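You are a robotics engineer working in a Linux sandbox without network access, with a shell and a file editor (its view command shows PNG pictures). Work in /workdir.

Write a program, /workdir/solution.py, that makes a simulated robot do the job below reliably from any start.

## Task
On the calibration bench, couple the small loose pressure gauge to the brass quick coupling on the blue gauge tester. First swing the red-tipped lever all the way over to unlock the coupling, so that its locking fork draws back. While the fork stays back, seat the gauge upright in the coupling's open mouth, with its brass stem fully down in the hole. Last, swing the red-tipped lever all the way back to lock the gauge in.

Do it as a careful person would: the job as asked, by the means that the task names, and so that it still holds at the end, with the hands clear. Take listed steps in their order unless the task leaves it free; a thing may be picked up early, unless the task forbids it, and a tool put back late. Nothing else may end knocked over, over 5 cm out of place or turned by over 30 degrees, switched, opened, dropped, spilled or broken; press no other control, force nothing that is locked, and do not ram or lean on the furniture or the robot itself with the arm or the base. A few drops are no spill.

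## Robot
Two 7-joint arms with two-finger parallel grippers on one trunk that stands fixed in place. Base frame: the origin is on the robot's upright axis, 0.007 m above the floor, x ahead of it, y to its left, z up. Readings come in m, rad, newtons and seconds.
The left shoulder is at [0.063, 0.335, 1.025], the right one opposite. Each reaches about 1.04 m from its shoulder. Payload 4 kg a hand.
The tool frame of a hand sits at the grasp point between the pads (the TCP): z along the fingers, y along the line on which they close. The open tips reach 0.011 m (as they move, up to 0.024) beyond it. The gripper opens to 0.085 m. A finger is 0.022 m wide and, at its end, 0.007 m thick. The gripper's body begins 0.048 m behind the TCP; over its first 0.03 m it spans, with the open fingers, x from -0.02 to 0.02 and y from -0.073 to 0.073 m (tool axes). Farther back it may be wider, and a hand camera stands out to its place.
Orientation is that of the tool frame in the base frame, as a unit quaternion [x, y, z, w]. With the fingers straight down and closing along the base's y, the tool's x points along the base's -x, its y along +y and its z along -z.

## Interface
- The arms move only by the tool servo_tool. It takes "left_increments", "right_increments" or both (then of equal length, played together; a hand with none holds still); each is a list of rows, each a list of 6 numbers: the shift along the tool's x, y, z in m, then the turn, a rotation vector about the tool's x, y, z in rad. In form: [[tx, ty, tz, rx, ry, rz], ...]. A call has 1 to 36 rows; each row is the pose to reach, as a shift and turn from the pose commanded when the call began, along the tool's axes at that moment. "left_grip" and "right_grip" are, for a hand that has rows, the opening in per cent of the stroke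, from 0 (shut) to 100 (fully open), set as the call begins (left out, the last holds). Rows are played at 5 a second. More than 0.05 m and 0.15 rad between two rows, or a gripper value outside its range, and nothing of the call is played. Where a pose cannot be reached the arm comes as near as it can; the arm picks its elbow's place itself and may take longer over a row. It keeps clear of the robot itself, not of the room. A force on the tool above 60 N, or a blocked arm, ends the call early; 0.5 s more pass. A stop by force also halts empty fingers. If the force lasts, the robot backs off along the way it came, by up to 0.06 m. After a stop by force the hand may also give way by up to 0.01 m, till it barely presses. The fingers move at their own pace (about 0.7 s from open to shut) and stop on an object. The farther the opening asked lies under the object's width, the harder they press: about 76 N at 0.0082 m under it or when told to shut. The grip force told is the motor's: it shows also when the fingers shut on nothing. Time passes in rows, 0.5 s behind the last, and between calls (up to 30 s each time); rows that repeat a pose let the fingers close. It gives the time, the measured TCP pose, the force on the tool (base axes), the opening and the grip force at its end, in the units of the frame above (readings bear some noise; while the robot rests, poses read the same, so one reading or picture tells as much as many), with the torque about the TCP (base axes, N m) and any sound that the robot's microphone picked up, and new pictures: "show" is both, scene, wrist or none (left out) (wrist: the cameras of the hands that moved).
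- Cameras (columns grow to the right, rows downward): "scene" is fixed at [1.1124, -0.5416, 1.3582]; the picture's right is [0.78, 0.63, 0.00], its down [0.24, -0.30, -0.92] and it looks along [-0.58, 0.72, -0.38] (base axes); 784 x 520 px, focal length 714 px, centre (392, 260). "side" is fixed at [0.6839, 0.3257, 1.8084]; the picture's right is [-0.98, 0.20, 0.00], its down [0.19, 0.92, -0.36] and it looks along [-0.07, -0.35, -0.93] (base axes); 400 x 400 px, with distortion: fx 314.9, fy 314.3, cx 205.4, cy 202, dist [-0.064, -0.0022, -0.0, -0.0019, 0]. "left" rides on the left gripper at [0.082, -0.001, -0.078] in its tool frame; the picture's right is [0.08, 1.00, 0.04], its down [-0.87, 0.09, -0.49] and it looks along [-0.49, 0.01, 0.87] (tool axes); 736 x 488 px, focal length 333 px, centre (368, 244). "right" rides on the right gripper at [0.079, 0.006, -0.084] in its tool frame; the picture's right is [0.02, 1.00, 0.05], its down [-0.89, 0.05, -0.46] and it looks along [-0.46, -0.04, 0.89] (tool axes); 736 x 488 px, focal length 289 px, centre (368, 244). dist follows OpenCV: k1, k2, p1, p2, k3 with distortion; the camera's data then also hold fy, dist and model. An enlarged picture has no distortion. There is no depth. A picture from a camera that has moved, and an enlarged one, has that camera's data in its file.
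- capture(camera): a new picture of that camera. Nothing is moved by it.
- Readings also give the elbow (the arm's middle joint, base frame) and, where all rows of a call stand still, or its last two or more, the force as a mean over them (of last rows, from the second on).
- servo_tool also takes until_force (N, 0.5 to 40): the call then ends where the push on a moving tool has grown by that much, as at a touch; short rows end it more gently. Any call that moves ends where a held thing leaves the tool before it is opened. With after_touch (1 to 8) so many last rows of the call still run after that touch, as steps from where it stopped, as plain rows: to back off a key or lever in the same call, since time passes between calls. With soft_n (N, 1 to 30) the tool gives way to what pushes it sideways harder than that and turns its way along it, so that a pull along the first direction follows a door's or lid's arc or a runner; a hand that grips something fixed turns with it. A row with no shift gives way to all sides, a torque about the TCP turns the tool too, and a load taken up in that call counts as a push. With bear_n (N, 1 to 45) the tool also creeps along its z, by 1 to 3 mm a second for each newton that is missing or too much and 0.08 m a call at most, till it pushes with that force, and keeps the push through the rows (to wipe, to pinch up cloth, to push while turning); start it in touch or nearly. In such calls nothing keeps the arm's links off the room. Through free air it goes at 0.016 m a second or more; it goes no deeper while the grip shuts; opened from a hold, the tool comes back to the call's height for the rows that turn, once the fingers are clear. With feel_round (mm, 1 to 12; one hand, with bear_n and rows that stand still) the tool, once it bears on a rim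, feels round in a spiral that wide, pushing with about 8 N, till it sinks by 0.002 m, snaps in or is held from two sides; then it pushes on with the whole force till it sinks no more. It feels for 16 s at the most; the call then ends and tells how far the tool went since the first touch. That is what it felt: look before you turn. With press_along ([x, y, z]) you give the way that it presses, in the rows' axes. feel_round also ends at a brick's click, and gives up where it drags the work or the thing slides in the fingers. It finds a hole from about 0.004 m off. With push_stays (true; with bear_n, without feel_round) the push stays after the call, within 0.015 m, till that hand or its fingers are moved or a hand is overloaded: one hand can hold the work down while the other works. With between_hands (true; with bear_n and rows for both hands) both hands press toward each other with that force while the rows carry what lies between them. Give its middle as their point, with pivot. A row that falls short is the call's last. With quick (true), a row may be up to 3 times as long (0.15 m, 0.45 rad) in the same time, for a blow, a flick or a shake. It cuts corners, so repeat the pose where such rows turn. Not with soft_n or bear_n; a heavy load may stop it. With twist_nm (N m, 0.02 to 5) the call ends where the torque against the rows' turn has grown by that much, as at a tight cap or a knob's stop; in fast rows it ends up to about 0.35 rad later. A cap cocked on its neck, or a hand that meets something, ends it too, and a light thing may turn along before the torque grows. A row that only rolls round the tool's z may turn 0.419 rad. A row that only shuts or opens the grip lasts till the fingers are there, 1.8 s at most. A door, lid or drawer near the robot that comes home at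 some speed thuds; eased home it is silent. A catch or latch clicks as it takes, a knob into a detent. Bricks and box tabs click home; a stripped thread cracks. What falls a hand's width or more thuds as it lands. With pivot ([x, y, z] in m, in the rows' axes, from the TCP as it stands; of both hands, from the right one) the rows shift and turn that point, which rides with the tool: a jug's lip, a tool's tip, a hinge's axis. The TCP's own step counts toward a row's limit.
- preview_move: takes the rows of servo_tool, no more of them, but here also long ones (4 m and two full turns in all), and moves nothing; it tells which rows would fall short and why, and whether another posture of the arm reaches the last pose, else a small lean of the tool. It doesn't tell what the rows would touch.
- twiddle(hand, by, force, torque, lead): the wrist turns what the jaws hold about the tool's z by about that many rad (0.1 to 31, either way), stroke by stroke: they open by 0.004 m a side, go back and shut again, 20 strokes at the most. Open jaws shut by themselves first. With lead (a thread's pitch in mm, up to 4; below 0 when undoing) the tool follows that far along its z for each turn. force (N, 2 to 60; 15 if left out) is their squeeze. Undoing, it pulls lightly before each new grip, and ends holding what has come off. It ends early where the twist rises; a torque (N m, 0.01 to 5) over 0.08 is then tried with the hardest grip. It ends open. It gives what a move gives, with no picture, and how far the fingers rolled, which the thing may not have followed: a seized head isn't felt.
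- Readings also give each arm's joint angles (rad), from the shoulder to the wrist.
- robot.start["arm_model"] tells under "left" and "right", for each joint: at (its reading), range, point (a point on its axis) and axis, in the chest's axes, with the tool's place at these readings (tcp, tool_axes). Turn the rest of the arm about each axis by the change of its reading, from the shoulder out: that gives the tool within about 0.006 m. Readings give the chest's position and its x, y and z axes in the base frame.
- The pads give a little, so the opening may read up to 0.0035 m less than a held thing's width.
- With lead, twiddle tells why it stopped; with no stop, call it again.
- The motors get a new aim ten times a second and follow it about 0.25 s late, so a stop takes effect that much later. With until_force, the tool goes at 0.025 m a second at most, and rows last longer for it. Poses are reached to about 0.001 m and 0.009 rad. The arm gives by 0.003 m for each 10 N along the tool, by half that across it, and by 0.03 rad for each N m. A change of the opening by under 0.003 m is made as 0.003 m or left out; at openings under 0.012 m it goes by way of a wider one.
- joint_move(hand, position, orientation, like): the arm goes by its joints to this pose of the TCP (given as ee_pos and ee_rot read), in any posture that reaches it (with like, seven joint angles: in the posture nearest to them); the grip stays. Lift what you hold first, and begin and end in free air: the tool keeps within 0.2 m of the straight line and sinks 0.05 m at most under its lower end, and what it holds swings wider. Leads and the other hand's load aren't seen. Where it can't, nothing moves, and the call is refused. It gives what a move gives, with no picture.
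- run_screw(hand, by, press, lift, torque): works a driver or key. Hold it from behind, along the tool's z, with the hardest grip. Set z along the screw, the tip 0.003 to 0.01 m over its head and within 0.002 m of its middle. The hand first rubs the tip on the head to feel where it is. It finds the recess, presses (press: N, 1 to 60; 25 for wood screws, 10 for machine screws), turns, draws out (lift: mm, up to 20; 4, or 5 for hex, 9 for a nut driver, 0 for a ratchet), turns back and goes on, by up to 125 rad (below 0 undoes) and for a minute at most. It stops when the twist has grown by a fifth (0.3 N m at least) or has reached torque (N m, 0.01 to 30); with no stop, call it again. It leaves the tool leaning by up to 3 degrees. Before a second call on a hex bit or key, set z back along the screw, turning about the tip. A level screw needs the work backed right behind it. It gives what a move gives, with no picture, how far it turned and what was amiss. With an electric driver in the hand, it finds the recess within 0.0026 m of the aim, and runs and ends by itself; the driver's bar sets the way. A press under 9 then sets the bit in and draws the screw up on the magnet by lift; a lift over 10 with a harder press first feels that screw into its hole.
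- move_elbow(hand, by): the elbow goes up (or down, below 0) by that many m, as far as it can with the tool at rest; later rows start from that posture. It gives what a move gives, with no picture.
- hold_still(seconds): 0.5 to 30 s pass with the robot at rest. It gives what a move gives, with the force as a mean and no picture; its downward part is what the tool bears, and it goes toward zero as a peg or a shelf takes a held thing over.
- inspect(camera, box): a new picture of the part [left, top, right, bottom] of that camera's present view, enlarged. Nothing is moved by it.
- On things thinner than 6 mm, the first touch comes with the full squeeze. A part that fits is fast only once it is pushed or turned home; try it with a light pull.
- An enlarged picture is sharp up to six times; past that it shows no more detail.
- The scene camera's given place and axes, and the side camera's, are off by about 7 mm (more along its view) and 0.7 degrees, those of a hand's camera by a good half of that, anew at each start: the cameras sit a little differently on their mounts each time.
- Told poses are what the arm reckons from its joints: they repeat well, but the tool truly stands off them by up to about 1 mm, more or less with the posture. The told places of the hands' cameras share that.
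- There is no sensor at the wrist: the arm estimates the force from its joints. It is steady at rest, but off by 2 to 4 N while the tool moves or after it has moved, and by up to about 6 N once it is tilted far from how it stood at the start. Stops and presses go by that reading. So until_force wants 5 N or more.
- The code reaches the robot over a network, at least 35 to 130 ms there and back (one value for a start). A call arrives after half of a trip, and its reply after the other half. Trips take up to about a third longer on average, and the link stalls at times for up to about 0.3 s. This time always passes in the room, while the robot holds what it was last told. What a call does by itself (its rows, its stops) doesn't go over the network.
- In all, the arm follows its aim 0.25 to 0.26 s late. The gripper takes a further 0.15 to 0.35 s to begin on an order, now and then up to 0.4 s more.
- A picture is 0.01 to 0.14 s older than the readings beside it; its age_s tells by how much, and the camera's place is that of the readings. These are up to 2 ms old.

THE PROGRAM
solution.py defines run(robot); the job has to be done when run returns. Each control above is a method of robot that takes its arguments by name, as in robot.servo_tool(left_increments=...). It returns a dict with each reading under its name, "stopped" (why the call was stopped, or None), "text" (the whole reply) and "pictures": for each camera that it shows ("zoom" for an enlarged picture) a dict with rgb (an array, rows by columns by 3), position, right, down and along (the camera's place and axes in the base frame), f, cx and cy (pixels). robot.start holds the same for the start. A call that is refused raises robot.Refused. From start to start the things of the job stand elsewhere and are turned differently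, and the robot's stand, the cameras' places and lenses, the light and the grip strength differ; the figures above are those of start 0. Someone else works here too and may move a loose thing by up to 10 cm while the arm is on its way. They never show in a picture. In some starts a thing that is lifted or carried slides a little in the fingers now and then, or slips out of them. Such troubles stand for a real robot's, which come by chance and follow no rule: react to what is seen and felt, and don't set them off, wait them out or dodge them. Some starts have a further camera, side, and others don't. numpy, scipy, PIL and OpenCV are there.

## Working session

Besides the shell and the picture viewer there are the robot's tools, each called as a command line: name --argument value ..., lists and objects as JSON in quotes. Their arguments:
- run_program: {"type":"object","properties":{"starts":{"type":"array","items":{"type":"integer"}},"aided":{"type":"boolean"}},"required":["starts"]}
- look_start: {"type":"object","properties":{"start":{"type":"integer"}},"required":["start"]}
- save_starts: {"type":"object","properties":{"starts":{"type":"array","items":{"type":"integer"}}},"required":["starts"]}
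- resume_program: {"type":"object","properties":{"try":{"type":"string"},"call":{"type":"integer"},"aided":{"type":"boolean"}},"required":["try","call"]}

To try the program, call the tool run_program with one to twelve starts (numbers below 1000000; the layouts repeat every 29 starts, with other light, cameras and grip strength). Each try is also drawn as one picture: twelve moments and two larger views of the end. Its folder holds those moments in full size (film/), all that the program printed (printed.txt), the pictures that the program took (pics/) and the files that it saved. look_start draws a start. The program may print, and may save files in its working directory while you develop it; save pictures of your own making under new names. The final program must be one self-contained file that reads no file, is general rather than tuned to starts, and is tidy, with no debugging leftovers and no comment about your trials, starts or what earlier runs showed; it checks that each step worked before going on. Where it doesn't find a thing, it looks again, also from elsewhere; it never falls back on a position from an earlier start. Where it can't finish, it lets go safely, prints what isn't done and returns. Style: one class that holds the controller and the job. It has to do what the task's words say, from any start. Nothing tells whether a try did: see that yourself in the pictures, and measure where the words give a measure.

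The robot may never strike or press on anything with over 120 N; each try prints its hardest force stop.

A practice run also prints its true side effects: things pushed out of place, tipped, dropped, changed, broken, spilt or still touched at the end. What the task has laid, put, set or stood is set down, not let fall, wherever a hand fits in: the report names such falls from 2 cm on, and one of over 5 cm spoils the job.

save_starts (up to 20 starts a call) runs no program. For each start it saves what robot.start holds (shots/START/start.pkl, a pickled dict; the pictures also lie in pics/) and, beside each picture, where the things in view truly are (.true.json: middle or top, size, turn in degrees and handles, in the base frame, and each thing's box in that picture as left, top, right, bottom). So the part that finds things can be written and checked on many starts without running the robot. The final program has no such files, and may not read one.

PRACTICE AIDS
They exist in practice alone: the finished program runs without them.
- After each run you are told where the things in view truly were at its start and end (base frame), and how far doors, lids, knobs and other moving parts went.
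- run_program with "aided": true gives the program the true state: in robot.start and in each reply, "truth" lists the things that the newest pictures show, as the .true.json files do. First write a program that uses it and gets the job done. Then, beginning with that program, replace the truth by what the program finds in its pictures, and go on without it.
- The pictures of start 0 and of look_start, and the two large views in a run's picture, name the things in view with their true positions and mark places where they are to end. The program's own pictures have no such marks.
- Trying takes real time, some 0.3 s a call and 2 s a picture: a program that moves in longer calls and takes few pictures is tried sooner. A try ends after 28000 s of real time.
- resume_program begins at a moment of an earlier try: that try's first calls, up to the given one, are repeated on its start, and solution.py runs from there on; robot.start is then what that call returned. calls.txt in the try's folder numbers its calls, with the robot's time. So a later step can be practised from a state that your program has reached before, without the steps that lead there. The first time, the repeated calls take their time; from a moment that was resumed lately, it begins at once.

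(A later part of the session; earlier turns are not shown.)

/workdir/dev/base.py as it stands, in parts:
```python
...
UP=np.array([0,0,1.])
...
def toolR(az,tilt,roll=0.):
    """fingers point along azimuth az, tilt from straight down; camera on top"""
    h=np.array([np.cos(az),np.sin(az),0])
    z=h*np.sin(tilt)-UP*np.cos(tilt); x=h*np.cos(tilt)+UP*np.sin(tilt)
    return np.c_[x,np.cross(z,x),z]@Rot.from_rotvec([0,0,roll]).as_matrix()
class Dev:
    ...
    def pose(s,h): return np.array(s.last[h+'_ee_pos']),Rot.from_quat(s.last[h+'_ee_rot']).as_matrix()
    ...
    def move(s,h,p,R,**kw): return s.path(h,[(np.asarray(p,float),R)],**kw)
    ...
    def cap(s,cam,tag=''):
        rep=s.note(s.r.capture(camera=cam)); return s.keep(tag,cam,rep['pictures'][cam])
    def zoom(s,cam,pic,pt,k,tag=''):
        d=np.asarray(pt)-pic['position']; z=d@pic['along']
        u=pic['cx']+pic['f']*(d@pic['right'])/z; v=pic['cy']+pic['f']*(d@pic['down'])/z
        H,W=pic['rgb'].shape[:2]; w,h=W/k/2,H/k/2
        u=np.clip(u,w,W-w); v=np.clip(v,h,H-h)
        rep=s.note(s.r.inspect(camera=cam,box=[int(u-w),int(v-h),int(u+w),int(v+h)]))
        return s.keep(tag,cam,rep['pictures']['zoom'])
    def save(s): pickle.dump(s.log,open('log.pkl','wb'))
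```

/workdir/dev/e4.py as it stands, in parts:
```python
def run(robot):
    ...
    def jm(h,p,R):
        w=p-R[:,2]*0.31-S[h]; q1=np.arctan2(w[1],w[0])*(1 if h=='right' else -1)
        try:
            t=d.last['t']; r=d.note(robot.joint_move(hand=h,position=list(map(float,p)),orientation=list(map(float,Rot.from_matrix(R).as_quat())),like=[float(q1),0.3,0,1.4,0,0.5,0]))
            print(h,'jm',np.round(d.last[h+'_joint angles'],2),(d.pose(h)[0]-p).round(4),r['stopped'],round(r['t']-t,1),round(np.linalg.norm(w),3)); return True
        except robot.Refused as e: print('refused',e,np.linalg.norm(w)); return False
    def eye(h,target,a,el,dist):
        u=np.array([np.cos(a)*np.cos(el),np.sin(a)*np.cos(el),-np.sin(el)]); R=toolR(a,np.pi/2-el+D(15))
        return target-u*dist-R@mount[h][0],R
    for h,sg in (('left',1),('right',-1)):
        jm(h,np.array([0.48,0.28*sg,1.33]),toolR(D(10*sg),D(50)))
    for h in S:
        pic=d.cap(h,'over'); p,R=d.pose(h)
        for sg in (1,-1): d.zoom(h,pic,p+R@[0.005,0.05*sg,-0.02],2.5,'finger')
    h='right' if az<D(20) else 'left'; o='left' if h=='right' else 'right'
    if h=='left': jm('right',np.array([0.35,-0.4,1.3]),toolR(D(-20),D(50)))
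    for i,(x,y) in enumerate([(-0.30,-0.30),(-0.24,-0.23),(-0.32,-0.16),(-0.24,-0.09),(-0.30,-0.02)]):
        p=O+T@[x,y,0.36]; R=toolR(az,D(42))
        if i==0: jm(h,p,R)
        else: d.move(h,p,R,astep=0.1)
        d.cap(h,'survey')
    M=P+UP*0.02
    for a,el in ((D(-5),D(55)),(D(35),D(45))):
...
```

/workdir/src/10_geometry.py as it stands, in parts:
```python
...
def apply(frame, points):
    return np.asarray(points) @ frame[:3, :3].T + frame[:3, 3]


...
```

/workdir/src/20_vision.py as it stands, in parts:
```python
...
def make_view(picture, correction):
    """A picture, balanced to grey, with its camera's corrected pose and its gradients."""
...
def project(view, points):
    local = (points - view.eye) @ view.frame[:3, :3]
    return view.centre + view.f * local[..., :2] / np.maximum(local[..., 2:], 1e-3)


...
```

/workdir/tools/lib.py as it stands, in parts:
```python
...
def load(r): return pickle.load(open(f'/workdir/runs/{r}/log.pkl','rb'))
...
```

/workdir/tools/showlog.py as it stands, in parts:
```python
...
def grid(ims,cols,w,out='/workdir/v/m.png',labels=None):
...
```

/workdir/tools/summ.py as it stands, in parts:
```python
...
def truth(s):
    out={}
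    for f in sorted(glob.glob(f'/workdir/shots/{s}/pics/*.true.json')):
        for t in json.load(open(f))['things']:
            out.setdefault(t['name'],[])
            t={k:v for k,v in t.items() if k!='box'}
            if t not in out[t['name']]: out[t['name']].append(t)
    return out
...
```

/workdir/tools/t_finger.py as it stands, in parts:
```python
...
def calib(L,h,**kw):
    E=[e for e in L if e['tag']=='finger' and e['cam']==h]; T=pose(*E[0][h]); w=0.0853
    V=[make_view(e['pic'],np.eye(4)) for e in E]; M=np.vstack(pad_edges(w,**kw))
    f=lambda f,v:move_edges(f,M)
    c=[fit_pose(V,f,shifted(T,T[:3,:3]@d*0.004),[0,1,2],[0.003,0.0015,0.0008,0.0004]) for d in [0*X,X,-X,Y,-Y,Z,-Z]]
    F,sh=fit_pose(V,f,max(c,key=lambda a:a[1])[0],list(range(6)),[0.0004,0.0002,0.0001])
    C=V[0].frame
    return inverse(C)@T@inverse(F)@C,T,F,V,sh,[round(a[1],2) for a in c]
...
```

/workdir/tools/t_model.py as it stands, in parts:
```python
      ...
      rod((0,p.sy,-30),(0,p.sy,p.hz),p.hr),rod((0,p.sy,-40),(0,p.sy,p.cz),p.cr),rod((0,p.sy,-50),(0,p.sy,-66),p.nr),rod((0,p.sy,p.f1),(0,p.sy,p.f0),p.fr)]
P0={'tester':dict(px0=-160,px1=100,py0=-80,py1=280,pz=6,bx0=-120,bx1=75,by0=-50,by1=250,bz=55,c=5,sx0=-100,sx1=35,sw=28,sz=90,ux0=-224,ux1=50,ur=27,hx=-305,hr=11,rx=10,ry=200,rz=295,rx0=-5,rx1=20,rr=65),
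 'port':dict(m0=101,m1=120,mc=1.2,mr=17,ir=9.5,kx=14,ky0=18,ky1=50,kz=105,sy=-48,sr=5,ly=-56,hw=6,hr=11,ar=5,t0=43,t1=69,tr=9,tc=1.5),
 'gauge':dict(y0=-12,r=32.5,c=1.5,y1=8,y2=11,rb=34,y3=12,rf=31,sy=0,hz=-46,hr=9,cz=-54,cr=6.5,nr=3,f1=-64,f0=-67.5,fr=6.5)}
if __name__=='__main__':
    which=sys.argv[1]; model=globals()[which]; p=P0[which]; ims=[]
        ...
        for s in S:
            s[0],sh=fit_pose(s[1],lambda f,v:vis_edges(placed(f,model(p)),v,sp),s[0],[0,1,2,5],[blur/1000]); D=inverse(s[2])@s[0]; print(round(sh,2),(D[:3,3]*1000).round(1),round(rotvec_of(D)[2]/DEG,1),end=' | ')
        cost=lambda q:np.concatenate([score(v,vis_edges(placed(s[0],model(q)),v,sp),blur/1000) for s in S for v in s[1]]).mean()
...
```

View /workdir/v/m.png

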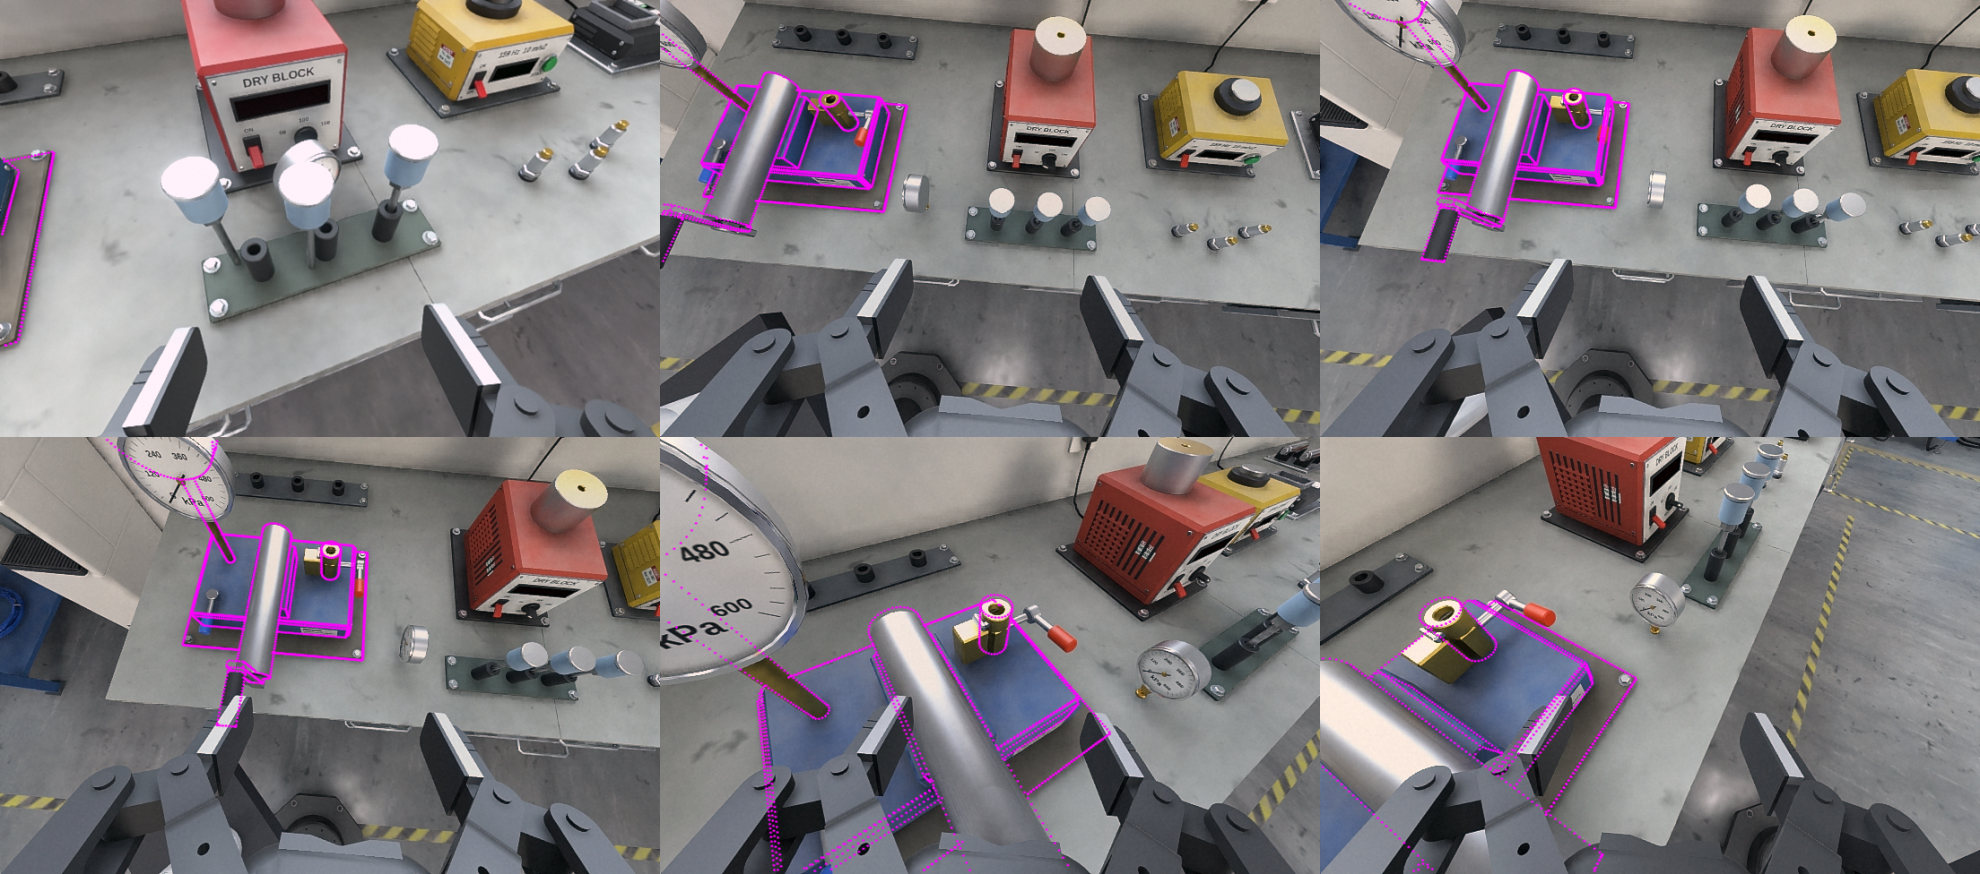

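```bash
cd /workdir/tools && sed -i "s/rz=295,rx0=-5,rx1=20,rr=65/rz=250,rx0=-5,rx1=22,rr=62/; s/sx0=-100,sx1=35,sw=28/sx0=-105,sx1=25,sw=30/; s/ux0=-224,ux1=50,ur=27/ux0=-229,ux1=30,ur=26/; s/s\[0\],\[0,1,2,5\],\[blur/s[0],[0,1,2,5] if which!='tester' else [5],[blur/" t_model.py; python3 t_model.py tester [3,1.5,0.7] 007_start12 007_start17 007_start22; cp ../v/m.png ../v/a.png; python3 t_model.py port [1.5,0.8,0.4,0.25] 007_start12 007_start17 007_start22; cp ../v/m.png ../v/b.png;  python3 t_model.py gauge [1,0.5,0.25] 007_start12 007_start17 007_start22; python3 -c "
import cv2,numpy as np
a,b,c=[cv2.imread('../v/%s.png'%k) for k in 'abm']; cv2.imwrite('../v/m.png',np.vstack([a[437:],b[437:],c]))"
```

```text
0.55 [0. 0. 0.] -0.1 | 0.53 [0. 0. 0.] 0.2 | 0.48 [0. 0. 0.] -0.3 | 0.568
0.44 [0. 0. 0.] 0.1 | 0.48 [0. 0. 0.] 0.3 | 0.42 [0. 0. 0.] -0.2 | 0.471
0.4 [0. 0. 0.] 0.1 | 0.4 [0. 0. 0.] 0.3 | 0.35 [0. 0. 0.] -0.2 | 0.39
{'px0': -160.5, 'px1': 101.0, 'py0': -81.0, 'py1': 281.0, 'pz': 3.9, 'bx0': -117.9, 'bx1': 72.4, 'by0': -48.9, 'by1': 252.1, 'bz': 57.1, 'c': 5.5, 'sx0': -106.0, 'sx1': 23.9, 'sw': 32.6, 'sz': 94.1, 'ux0': -229, 'ux1': 28.9, 'ur': 26, 'hx': -303.9, 'hr': 10.5, 'rx': 11.1, 'ry': 200.5, 'rz': 233.2, 'rx0': -7.1, 'rx1': 25.2, 'rr': 62}
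0.58 [ 0.6 -0.6 -1.4] -0.2 | 0.58 [ 1.4 -0.2 -1.6] 0.7 | 0.54 [ 0.6 -1.2 -2.1] -0.4 | 0.652
0.57 [ 0.1 -0.4 -0.8] -0.2 | 0.58 [ 0.9 -0.  -0.8] 0.5 | 0.51 [-0.1 -0.7 -1.1] -0.6 | 0.578
0.48 [-0.2 -0.4 -0.4] -0.2 | 0.47 [ 0.5 -0.1 -0.4] 0.4 | 0.37 [-0.6 -0.6 -0.9] -0.7 | 0.487
0.46 [-0.4 -0.3 -0.2] -0.1 | 0.48 [ 0.4 -0.  -0.2] 0.5 | 0.31 [-0.9 -0.6 -0.9] -0.6 | 0.424
{'m0': 100.9, 'm1': 119.8, 'mc': 0.9, 'mr': 16.4, 'ir': 9.5, 'kx': 12.7, 'ky0': 15.6, 'ky1': 47.6, 'kz': 103.1, 'sy': -45.6, 'sr': 4.2, 'ly': -56, 'hw': 5.5, 'hr': 10.8, 'ar': 5, 't0': 40.6, 't1': 68.8, 'tr': 8.7, 'tc': -0.1}
0.38 [0.4 0.6 0.4] 0.6 | 0.35 [-0.1  0.1  0.7] 0.6 | 0.49 [ 1.1 -0.4  0.5] -0.8 | 0.495
0.28 [ 0.1 -0.1 -0.6] -1.0 | 0.37 [ 0.1  0.8 -0.2] -0.7 | 0.51 [ 0.9  0.4 -0.7] -0.4 | 0.428
0.25 [ 0.1 -0.1 -0.4] -1.3 | 0.25 [ 0.1  0.7 -0.1] -1.0 | 0.4 [ 0.8  0.6 -1. ] -0.4 | 0.301
{'y0': -14.4, 'r': 33.9, 'c': 3.3, 'y1': 10.4, 'y2': 10.7, 'rb': 34, 'y3': 13.4, 'rf': 32.0, 'sy': 0.7, 'hz': -46.4, 'hr': 9.5, 'cz': -54, 'cr': 6.5, 'nr': 2.6, 'f1': -64.2, 'f0': -67.5, 'fr': 6.8}
```

View /workdir/v/m.png

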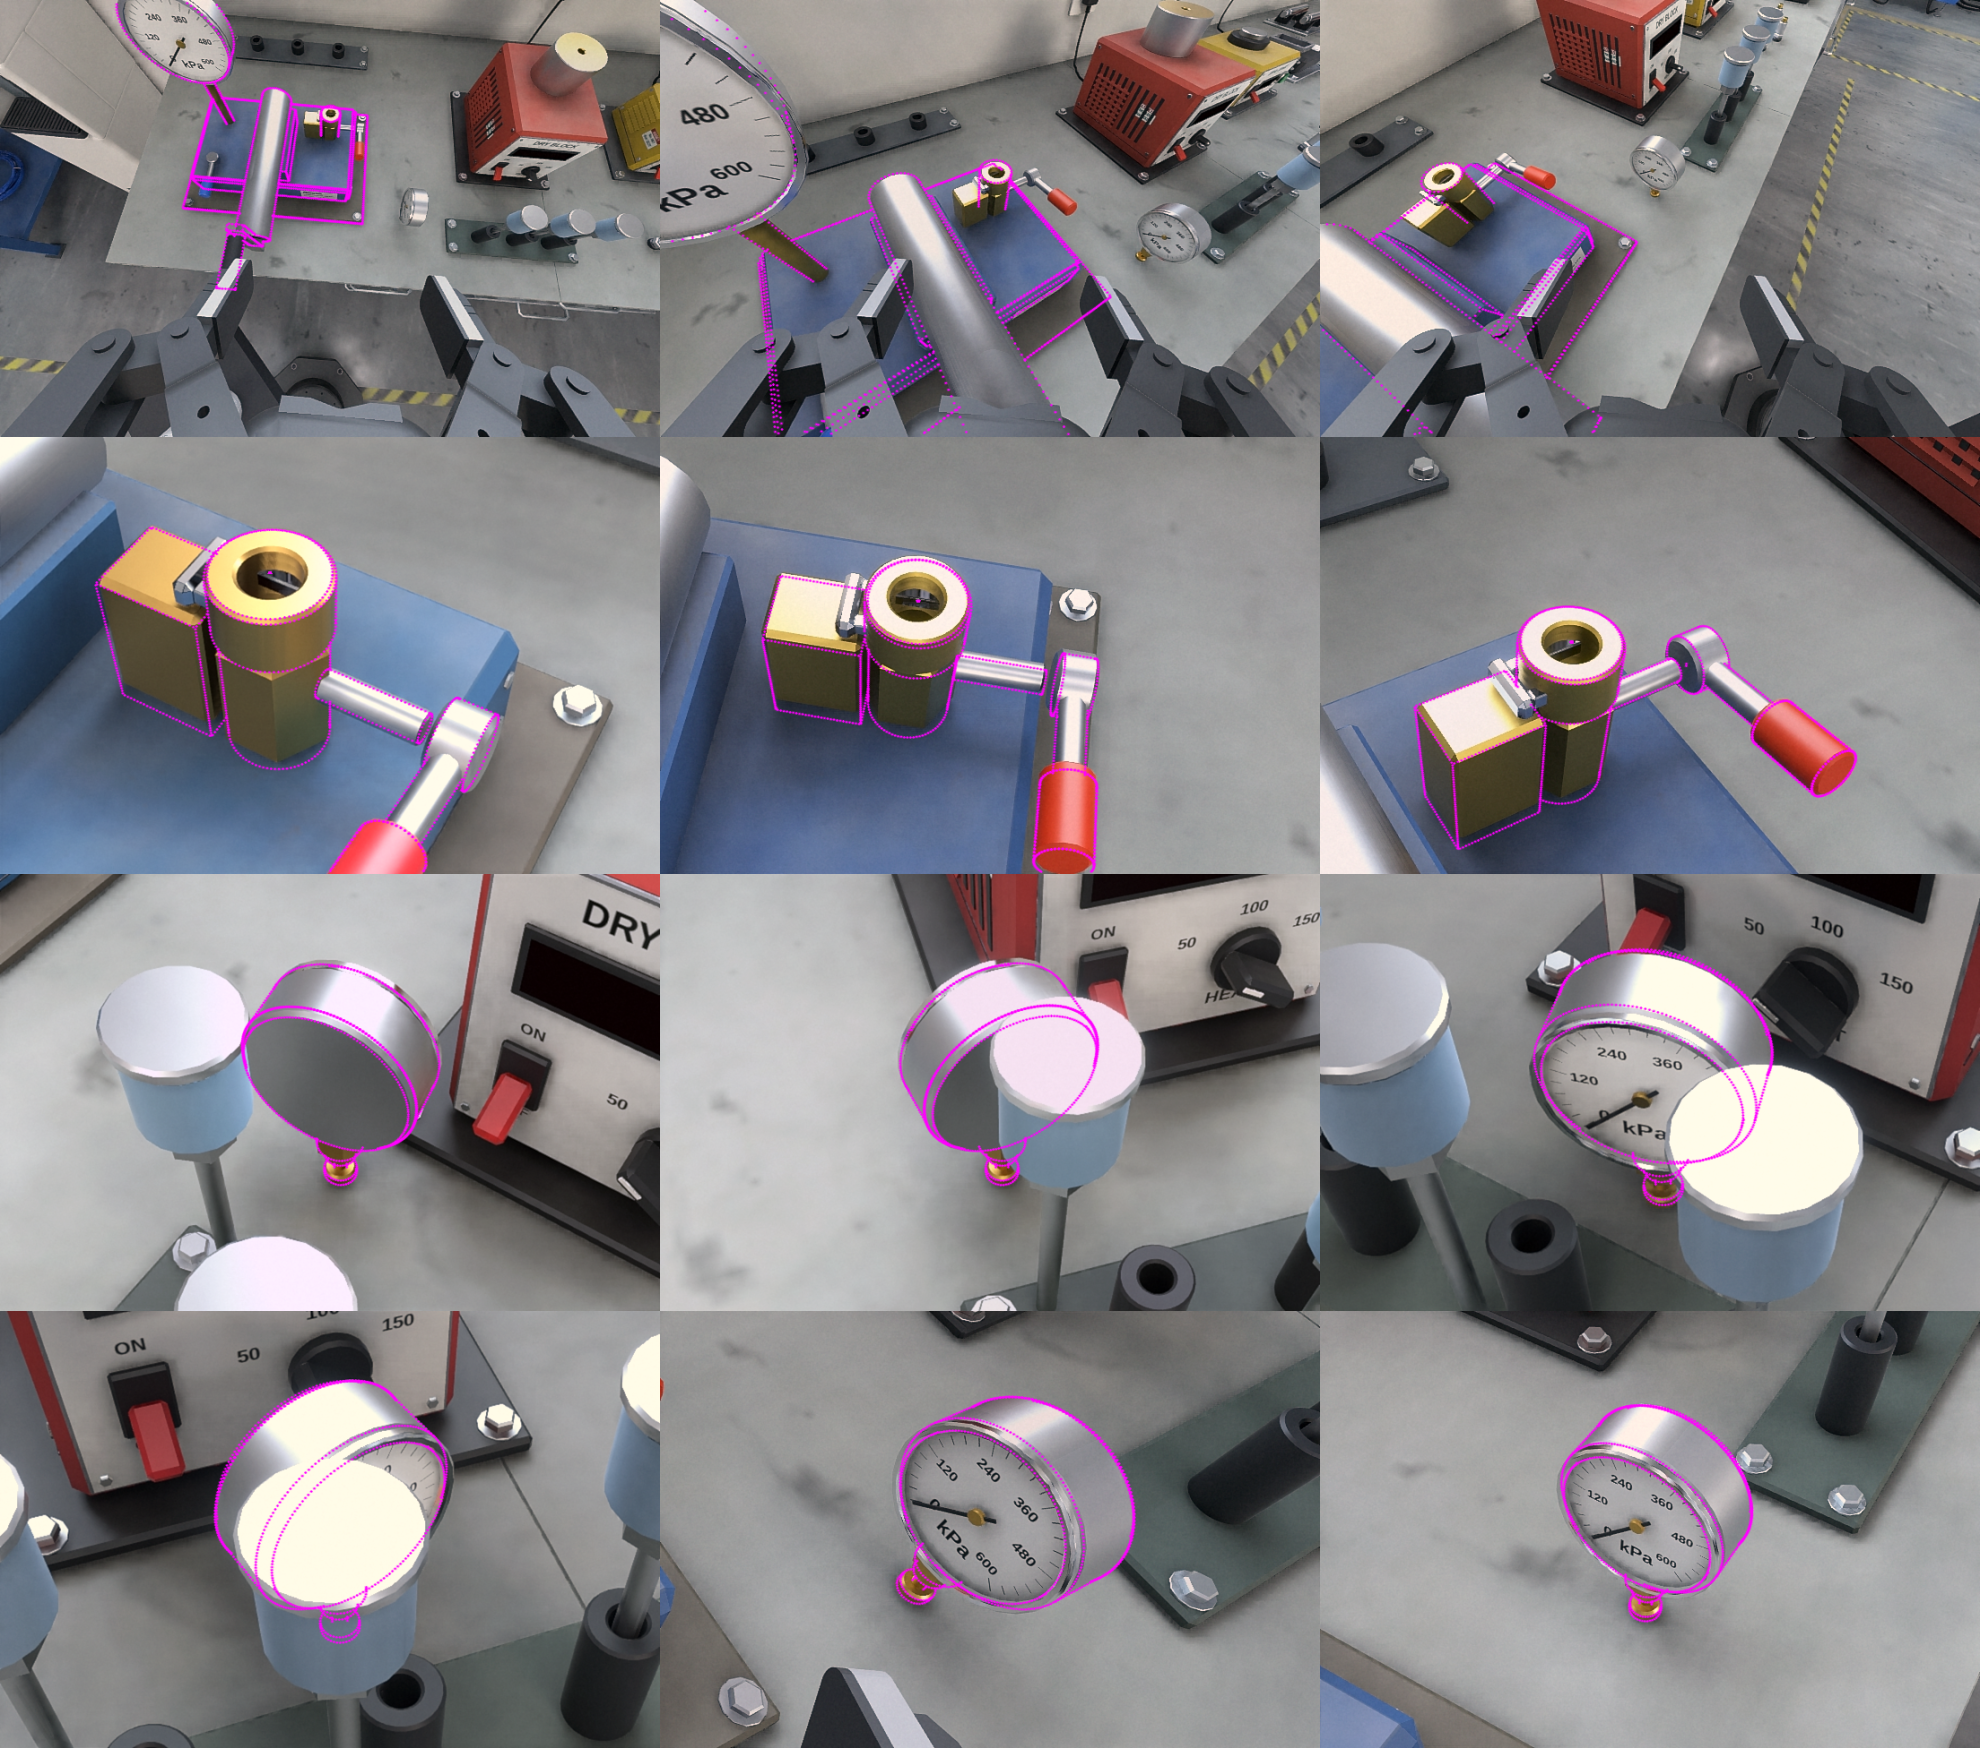

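```bash
cd /workdir && python3 - <<'E'
s=open('dev/e4.py').read()
s=s[:s.index("    h='right' if az")]+'''
    def eye2(h,target,a,el,dist,extra=5):
        u=np.array([np.cos(a)*np.cos(el),np.sin(a)*np.cos(el),-np.sin(el)]); R=toolR(a,np.pi/2-el+D(extra))
        return target-u*dist-R@mount[h][0],R
    H=np.array([0.62,0.2,1.32]); R=toolR(D(-20),D(90))
    jm('left',H,R); jm('right',*eye2('right',H-R[:,2]*0.1,D(70),0,0.42))
    pic=d.cap('right','h'); d.zoom('right',pic,H-R[:,2]*0.13,2.8,'hand')
    R=toolR(D(-20),D(90),D(90)); jm('left',H,R)
    d.zoom('right',pic,H-R[:,2]*0.13,2.8,'hand')
    d.move('left',H,R,grip=30,hold=6)
    d.zoom('right',pic,H-R[:,2]*0.13,2.8,'hand')
    R=toolR(D(-20),D(90),D(-90)); jm('left',H,R)
    d.zoom('right',pic,H-R[:,2]*0.13,2.8,'hand')
    jm('left',np.array([0.48,0.38,1.33]),toolR(D(10),D(50)))
    G=np.array(d.truth['pressure gauge']['centre']); a=D(d.truth['pressure gauge']['yaw']+180)
    p,R=eye2('right',G,a,D(20),0.2,extra=-5)
    jm('right',p+UP*0.2,R); d.move('right',p,R,step=0.02,hold=4)
    pic=d.cap('right','gauge_full'); G=np.array(d.truth['pressure gauge']['centre']); d.zoom('right',pic,G,2.2,'gauge')
    pic=d.cap('scene'); d.zoom('scene',pic,G,4,'sg'); d.zoom('scene',pic,G-UP*0.035,6,'sg')
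    d.save()
'''
open('dev/e5.py','w').write(s)
E
cat dev/base.py dev/e5.py > solution.py
```

```text
(no output)
```

run_program --starts '[10]' --aided true

```text
start 10: the program ran to its end; ended at 56 s after 26 calls; force stops 0; side effects: none; picture: runs/008_start10/film.png
truly, at the start (base frame, m): gauge comparator port lock middle [0.816, -0.02, 0.95], turned to 80.0 degrees (shut 0.0, open 80.0); pressure gauge middle [0.657, -0.069, 0.91], turned -4.0 degrees; gauge comparator test port top [0.853, 0.034, 0.959], turned -94.0 degrees; gauge comparator screw pump middle [0.606, 0.153, 1.001], turned to -0.0 degrees (shut 0.0, open 3600.0); temperature probe middle [0.659, -0.262, 0.937], turned -94.0 degrees; temperature probe middle [0.653, -0.332, 0.937], turned -94.0 degrees; temperature probe middle [0.648, -0.402, 0.937], turned -94.0 degrees; dry block calibrator power switch middle [0.779, -0.3, 0.909], turned to -0.0 degrees (shut 0.0, open 56.0)
truly, at the end (base frame, m): gauge comparator port lock middle [0.816, -0.02, 0.95], turned to 80.0 degrees (shut 0.0, open 80.0); pressure gauge middle [0.657, -0.069, 0.91], turned -4.0 degrees; gauge comparator test port top [0.853, 0.034, 0.959], turned -94.0 degrees; temperature probe middle [0.659, -0.262, 0.937], turned -94.0 degrees; gauge comparator screw pump middle [0.606, 0.153, 1.001], turned to -0.0 degrees (shut 0.0, open 3600.0); temperature probe middle [0.653, -0.332, 0.937], turned -94.0 degrees; gauge comparator locking fork middle [0.854, 0.046, 0.969], slid to 0.018 (shut 0.0, open 0.018); dry block calibrator power switch middle [0.779, -0.3, 0.909], turned to -0.0 degrees (shut 0.0, open 56.0); temperature probe middle [0.648, -0.402, 0.937], turned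 -94.0 degrees; calibration bench gauges drawer middle [0.746, -0.108, 0.727], slid to 0.0 (shut 0.0, open 0.326); dry block calibrator heat knob middle [0.778, -0.364, 0.911], turned to 0.0 degrees (shut 0.0, open 120.0); gauge comparator vent valve middle [0.753, 0.252, 0.927], turned to 0.0 degrees (shut 0.0, open 90.0)
truly, parts that move: gauge comparator port lock turns from 0 (shut) to 80 (open) degrees: 80 at the start, 80 to 80 on the way, 80 at the end; gauge comparator screw pump turns from 0 (shut) to 3600 (open) degrees: -0 at the start, -0 to -0 on the way, -0 at the end; dry block calibrator power switch turns from 0 (shut) to 56 (open) degrees: -0 at the start, -0 to -0 on the way, -0 at the end; gauge comparator vent valve turns from 0 (shut) to 90 (open) degrees: 0 at the start, 0 to 0 on the way, 0 at the end; gauge comparator locking fork slides from 0 (shut) to 18 (open) mm: 18 at the start, 18 to 18 on the way, 18 at the end; calibration bench gauges drawer slides from 0 (shut) to 326 (open) mm: 0 at the start, 0 to 0 on the way, 0 at the end; dry block calibrator heat knob turns from 0 (shut) to 120 (open) degrees: 0 at the start, 0 to 0 on the way, 0 at the end
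left jm [ 0.08 -0.22 -0.24  1.48  0.37  1.12 -0.55] [ 0.      0.0002 -0.0003] None 9.6 0.545
right jm [ 0.12 -0.22 -0.22  1.48  0.39  1.12 -0.56] [-0.0002 -0.0002 -0.0003] None 9.7 0.545
left jm [ 0.98 -0.1   0.83  2.04  0.49 -0.43 -0.38] [0.     0.0001 0.    ] None 5.5 0.398
right jm [-0.92  0.14 -0.84  2.26  1.39 -1.38 -0.74] [ 0.0003  0.     -0.0001] None 7.8 0.319
left jm [-0.07 -0.04 -0.15  2.02  0.62 -0.48  1.  ] [-0.0001  0.0004 -0.0001] None 4.8 0.398
left at [0.6202 0.1996 1.3203] err [ 0.0002 -0.0004  0.0003] 0.0089 q [-0.07 -0.04 -0.15  2.02  0.59 -0.49  1.03] F [0.0, -2.5, 0.3] open 0.026 t 39.4
left jm [ 1.55 -0.28  1.22  2.05 -0.   -0.38 -1.3 ] [0.     0.0005 0.0002] None 7.4 0.398
left jm [-0.16 -0.27 -0.06  1.52  0.05  1.02 -0.08] [ 0.0003  0.0001 -0.0002] None 5.2 0.537
refused it found no way there; nothing moved 1.062584674061772
right at [ 0.6165 -0.0766  1.0521] err [-0.1859 -0.0012  0.1799] 0.9132 q [-0.07  1.42 -1.04  0.21  2.78 -2.05 -1.39] F [1.0, -1.0, -0.8] open 0.0853 t 56.0
```

```bash
cd /workdir/tools && cat > t_hand.py <<'E'
from t_model import *
def rect(v,T,ax_u,us,ax_v,vs,step,off=np.zeros(3)):
    G=us[None,:,None]*ax_u+vs[:,None,None]*ax_v+off; uv=project(v,apply(T,G/1000)).astype(np.float32)
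    im=np.clip(cv2.remap(v.rgb,uv,None,cv2.INTER_CUBIC),0,255).astype(np.uint8); im=(255*(im/255.)**0.7).astype(np.uint8)
    for k,x in enumerate(vs):
        if abs(x/step-round(x/step))<1e-6: im[k,::4]=(255,0,0); cv2.putText(im,'%d'%round(x),(0,k+12),0,0.4,(255,0,0),1)
    for k,x in enumerate(us):
        if abs(x/step-round(x/step))<1e-6: im[::4,k]=(255,0,0); cv2.putText(im,'%d'%round(x),(k,25),0,0.4,(255,0,0),1)
    return im
if __name__=='__main__':
    L=load('008_start10'); K=calib(L,'right')[0]; E=[e for e in L if e['tag']=='hand']; ims=[]
    for i,e in enumerate(E):
        v=make_view(e['pic'],K); T=pose(*e['left'])
        ims.append(rect(v,T,Z,np.arange(-320,40,0.4),X if i==0 else Y,np.arange(120,-100,-0.4),20))
    grid(ims,2,900)
E
python3 t_hand.py; cd ..; sed -i "s/a=D(d.truth\['pressure gauge'\]\['yaw'\]+180)/a=D((d.truth['pressure gauge']['yaw']+90)%180-90)/" dev/e5.py; python3 - <<'E'
s=open('/workdir/dev/e5.py').read()
s=s[:s.index("    H=np.array([0.62")]+s[s.index("    G=np.array(d.truth['pressure gauge']['centre']); a=D"):]
s=s.replace("D(20),0.2,extra=-5","D(10),0.22,extra=0")
open('/workdir/dev/e6.py','w').write(s)
E
cat dev/base.py dev/e6.py > solution.py
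```

```text
(no output)
```

View /workdir/v/m.png

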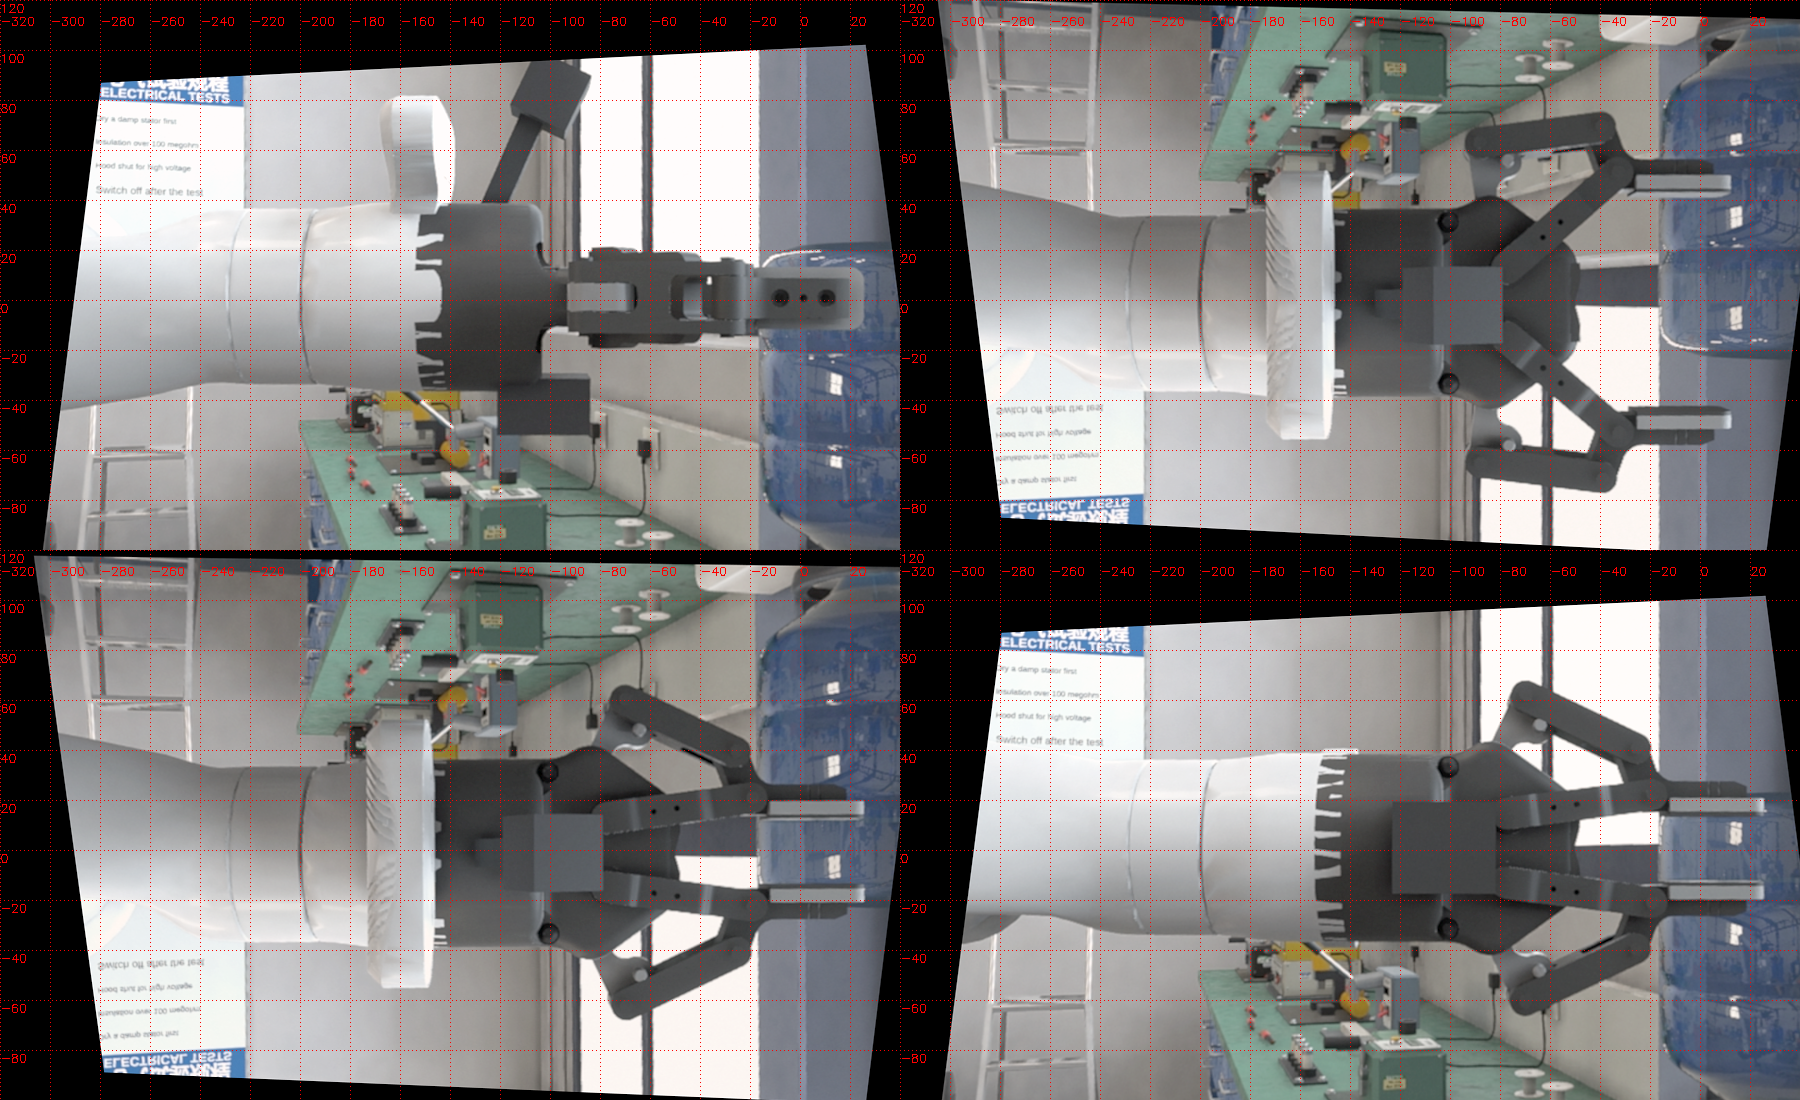

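run_program --starts '[11]' --aided true

```text
start 11: the program ran to its end; ended at 26 s after 15 calls; force stops 0; side effects: none; picture: runs/009_start11/film.png
truly, at the start (base frame, m): gauge comparator port lock middle [0.775, 0.052, 0.938], turned to 80.0 degrees (shut 0.0, open 80.0); pressure gauge middle [0.612, -0.091, 0.899], turned -178.0 degrees; gauge comparator test port top [0.804, 0.11, 0.948], turned -87.0 degrees; gauge comparator screw pump middle [0.544, 0.195, 0.99], turned to -0.0 degrees (shut 0.0, open 3600.0); gauge comparator vent valve middle [0.676, 0.313, 0.916], turned to 0.0 degrees (shut 0.0, open 90.0); temperature probe middle [0.653, -0.21, 0.926], turned -87.0 degrees; temperature probe middle [0.657, -0.28, 0.926], turned -87.0 degrees; gauge comparator locking fork middle [0.804, 0.122, 0.958], slid to 0.018 (shut 0.0, open 0.018); temperature probe middle [0.661, -0.349, 0.926], turned -87.0 degrees
truly, at the end (base frame, m): gauge comparator port lock middle [0.775, 0.052, 0.938], turned to 80.0 degrees (shut 0.0, open 80.0); pressure gauge middle [0.612, -0.091, 0.899], turned -178.0 degrees; gauge comparator test port top [0.804, 0.11, 0.948], turned -87.0 degrees; temperature probe middle [0.653, -0.21, 0.926], turned -87.0 degrees; temperature probe middle [0.657, -0.28, 0.926], turned -87.0 degrees; temperature probe middle [0.661, -0.349, 0.926], turned -87.0 degrees; dry block calibrator power switch middle [0.777, -0.23, 0.897], turned to -0.0 degrees (shut 0.0, open 56.0); gauge comparator screw pump middle [0.544, 0.195, 0.99], turned to -0.0 degrees (shut 0.0, open 3600.0); dry block calibrator heat knob middle [0.785, -0.294, 0.9], turned to 0.0 degrees (shut 0.0, open 120.0);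 calibration bench gauges drawer middle [0.718, -0.046, 0.716], slid to 0.0 (shut 0.0, open 0.326); gauge comparator locking fork middle [0.804, 0.122, 0.958], slid to 0.018 (shut 0.0, open 0.018)
truly, parts that move: gauge comparator port lock turns from 0 (shut) to 80 (open) degrees: 80 at the start, 80 to 80 on the way, 80 at the end; gauge comparator screw pump turns from 0 (shut) to 3600 (open) degrees: -0 at the start, -0 to -0 on the way, -0 at the end; gauge comparator vent valve turns from 0 (shut) to 90 (open) degrees: 0 at the start, 0 to 0 on the way, 0 at the end; gauge comparator locking fork slides from 0 (shut) to 18 (open) mm: 18 at the start, 18 to 18 on the way, 18 at the end; dry block calibrator power switch turns from 0 (shut) to 56 (open) degrees: -0 at the start, -0 to -0 on the way, -0 at the end; dry block calibrator heat knob turns from 0 (shut) to 120 (open) degrees: 0 at the start, 0 to 0 on the way, 0 at the end; calibration bench gauges drawer slides from 0 (shut) to 326 (open) mm: 0 at the start, 0 to 0 on the way, 0 at the end
left jm [ 0.1  -0.22 -0.23  1.48  0.38  1.12 -0.55] [ 0.0001 -0.0004  0.    ] None 9.8 0.545
right jm [ 0.1  -0.23 -0.23  1.48  0.38  1.11 -0.55] [0.     0.     0.0004] None 9.7 0.545
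refused it found no way there; nothing moved 0.2556378275620936
right at [ 0.4673 -0.1511  0.9966] err [ 0.0073 -0.0545  0.1545] 0.1889 q [ 0.17  0.94 -1.37  2.53  1.91  2.05 -2.65] F [1.7, 3.0, 1.9] open 0.0851 t 25.8
```

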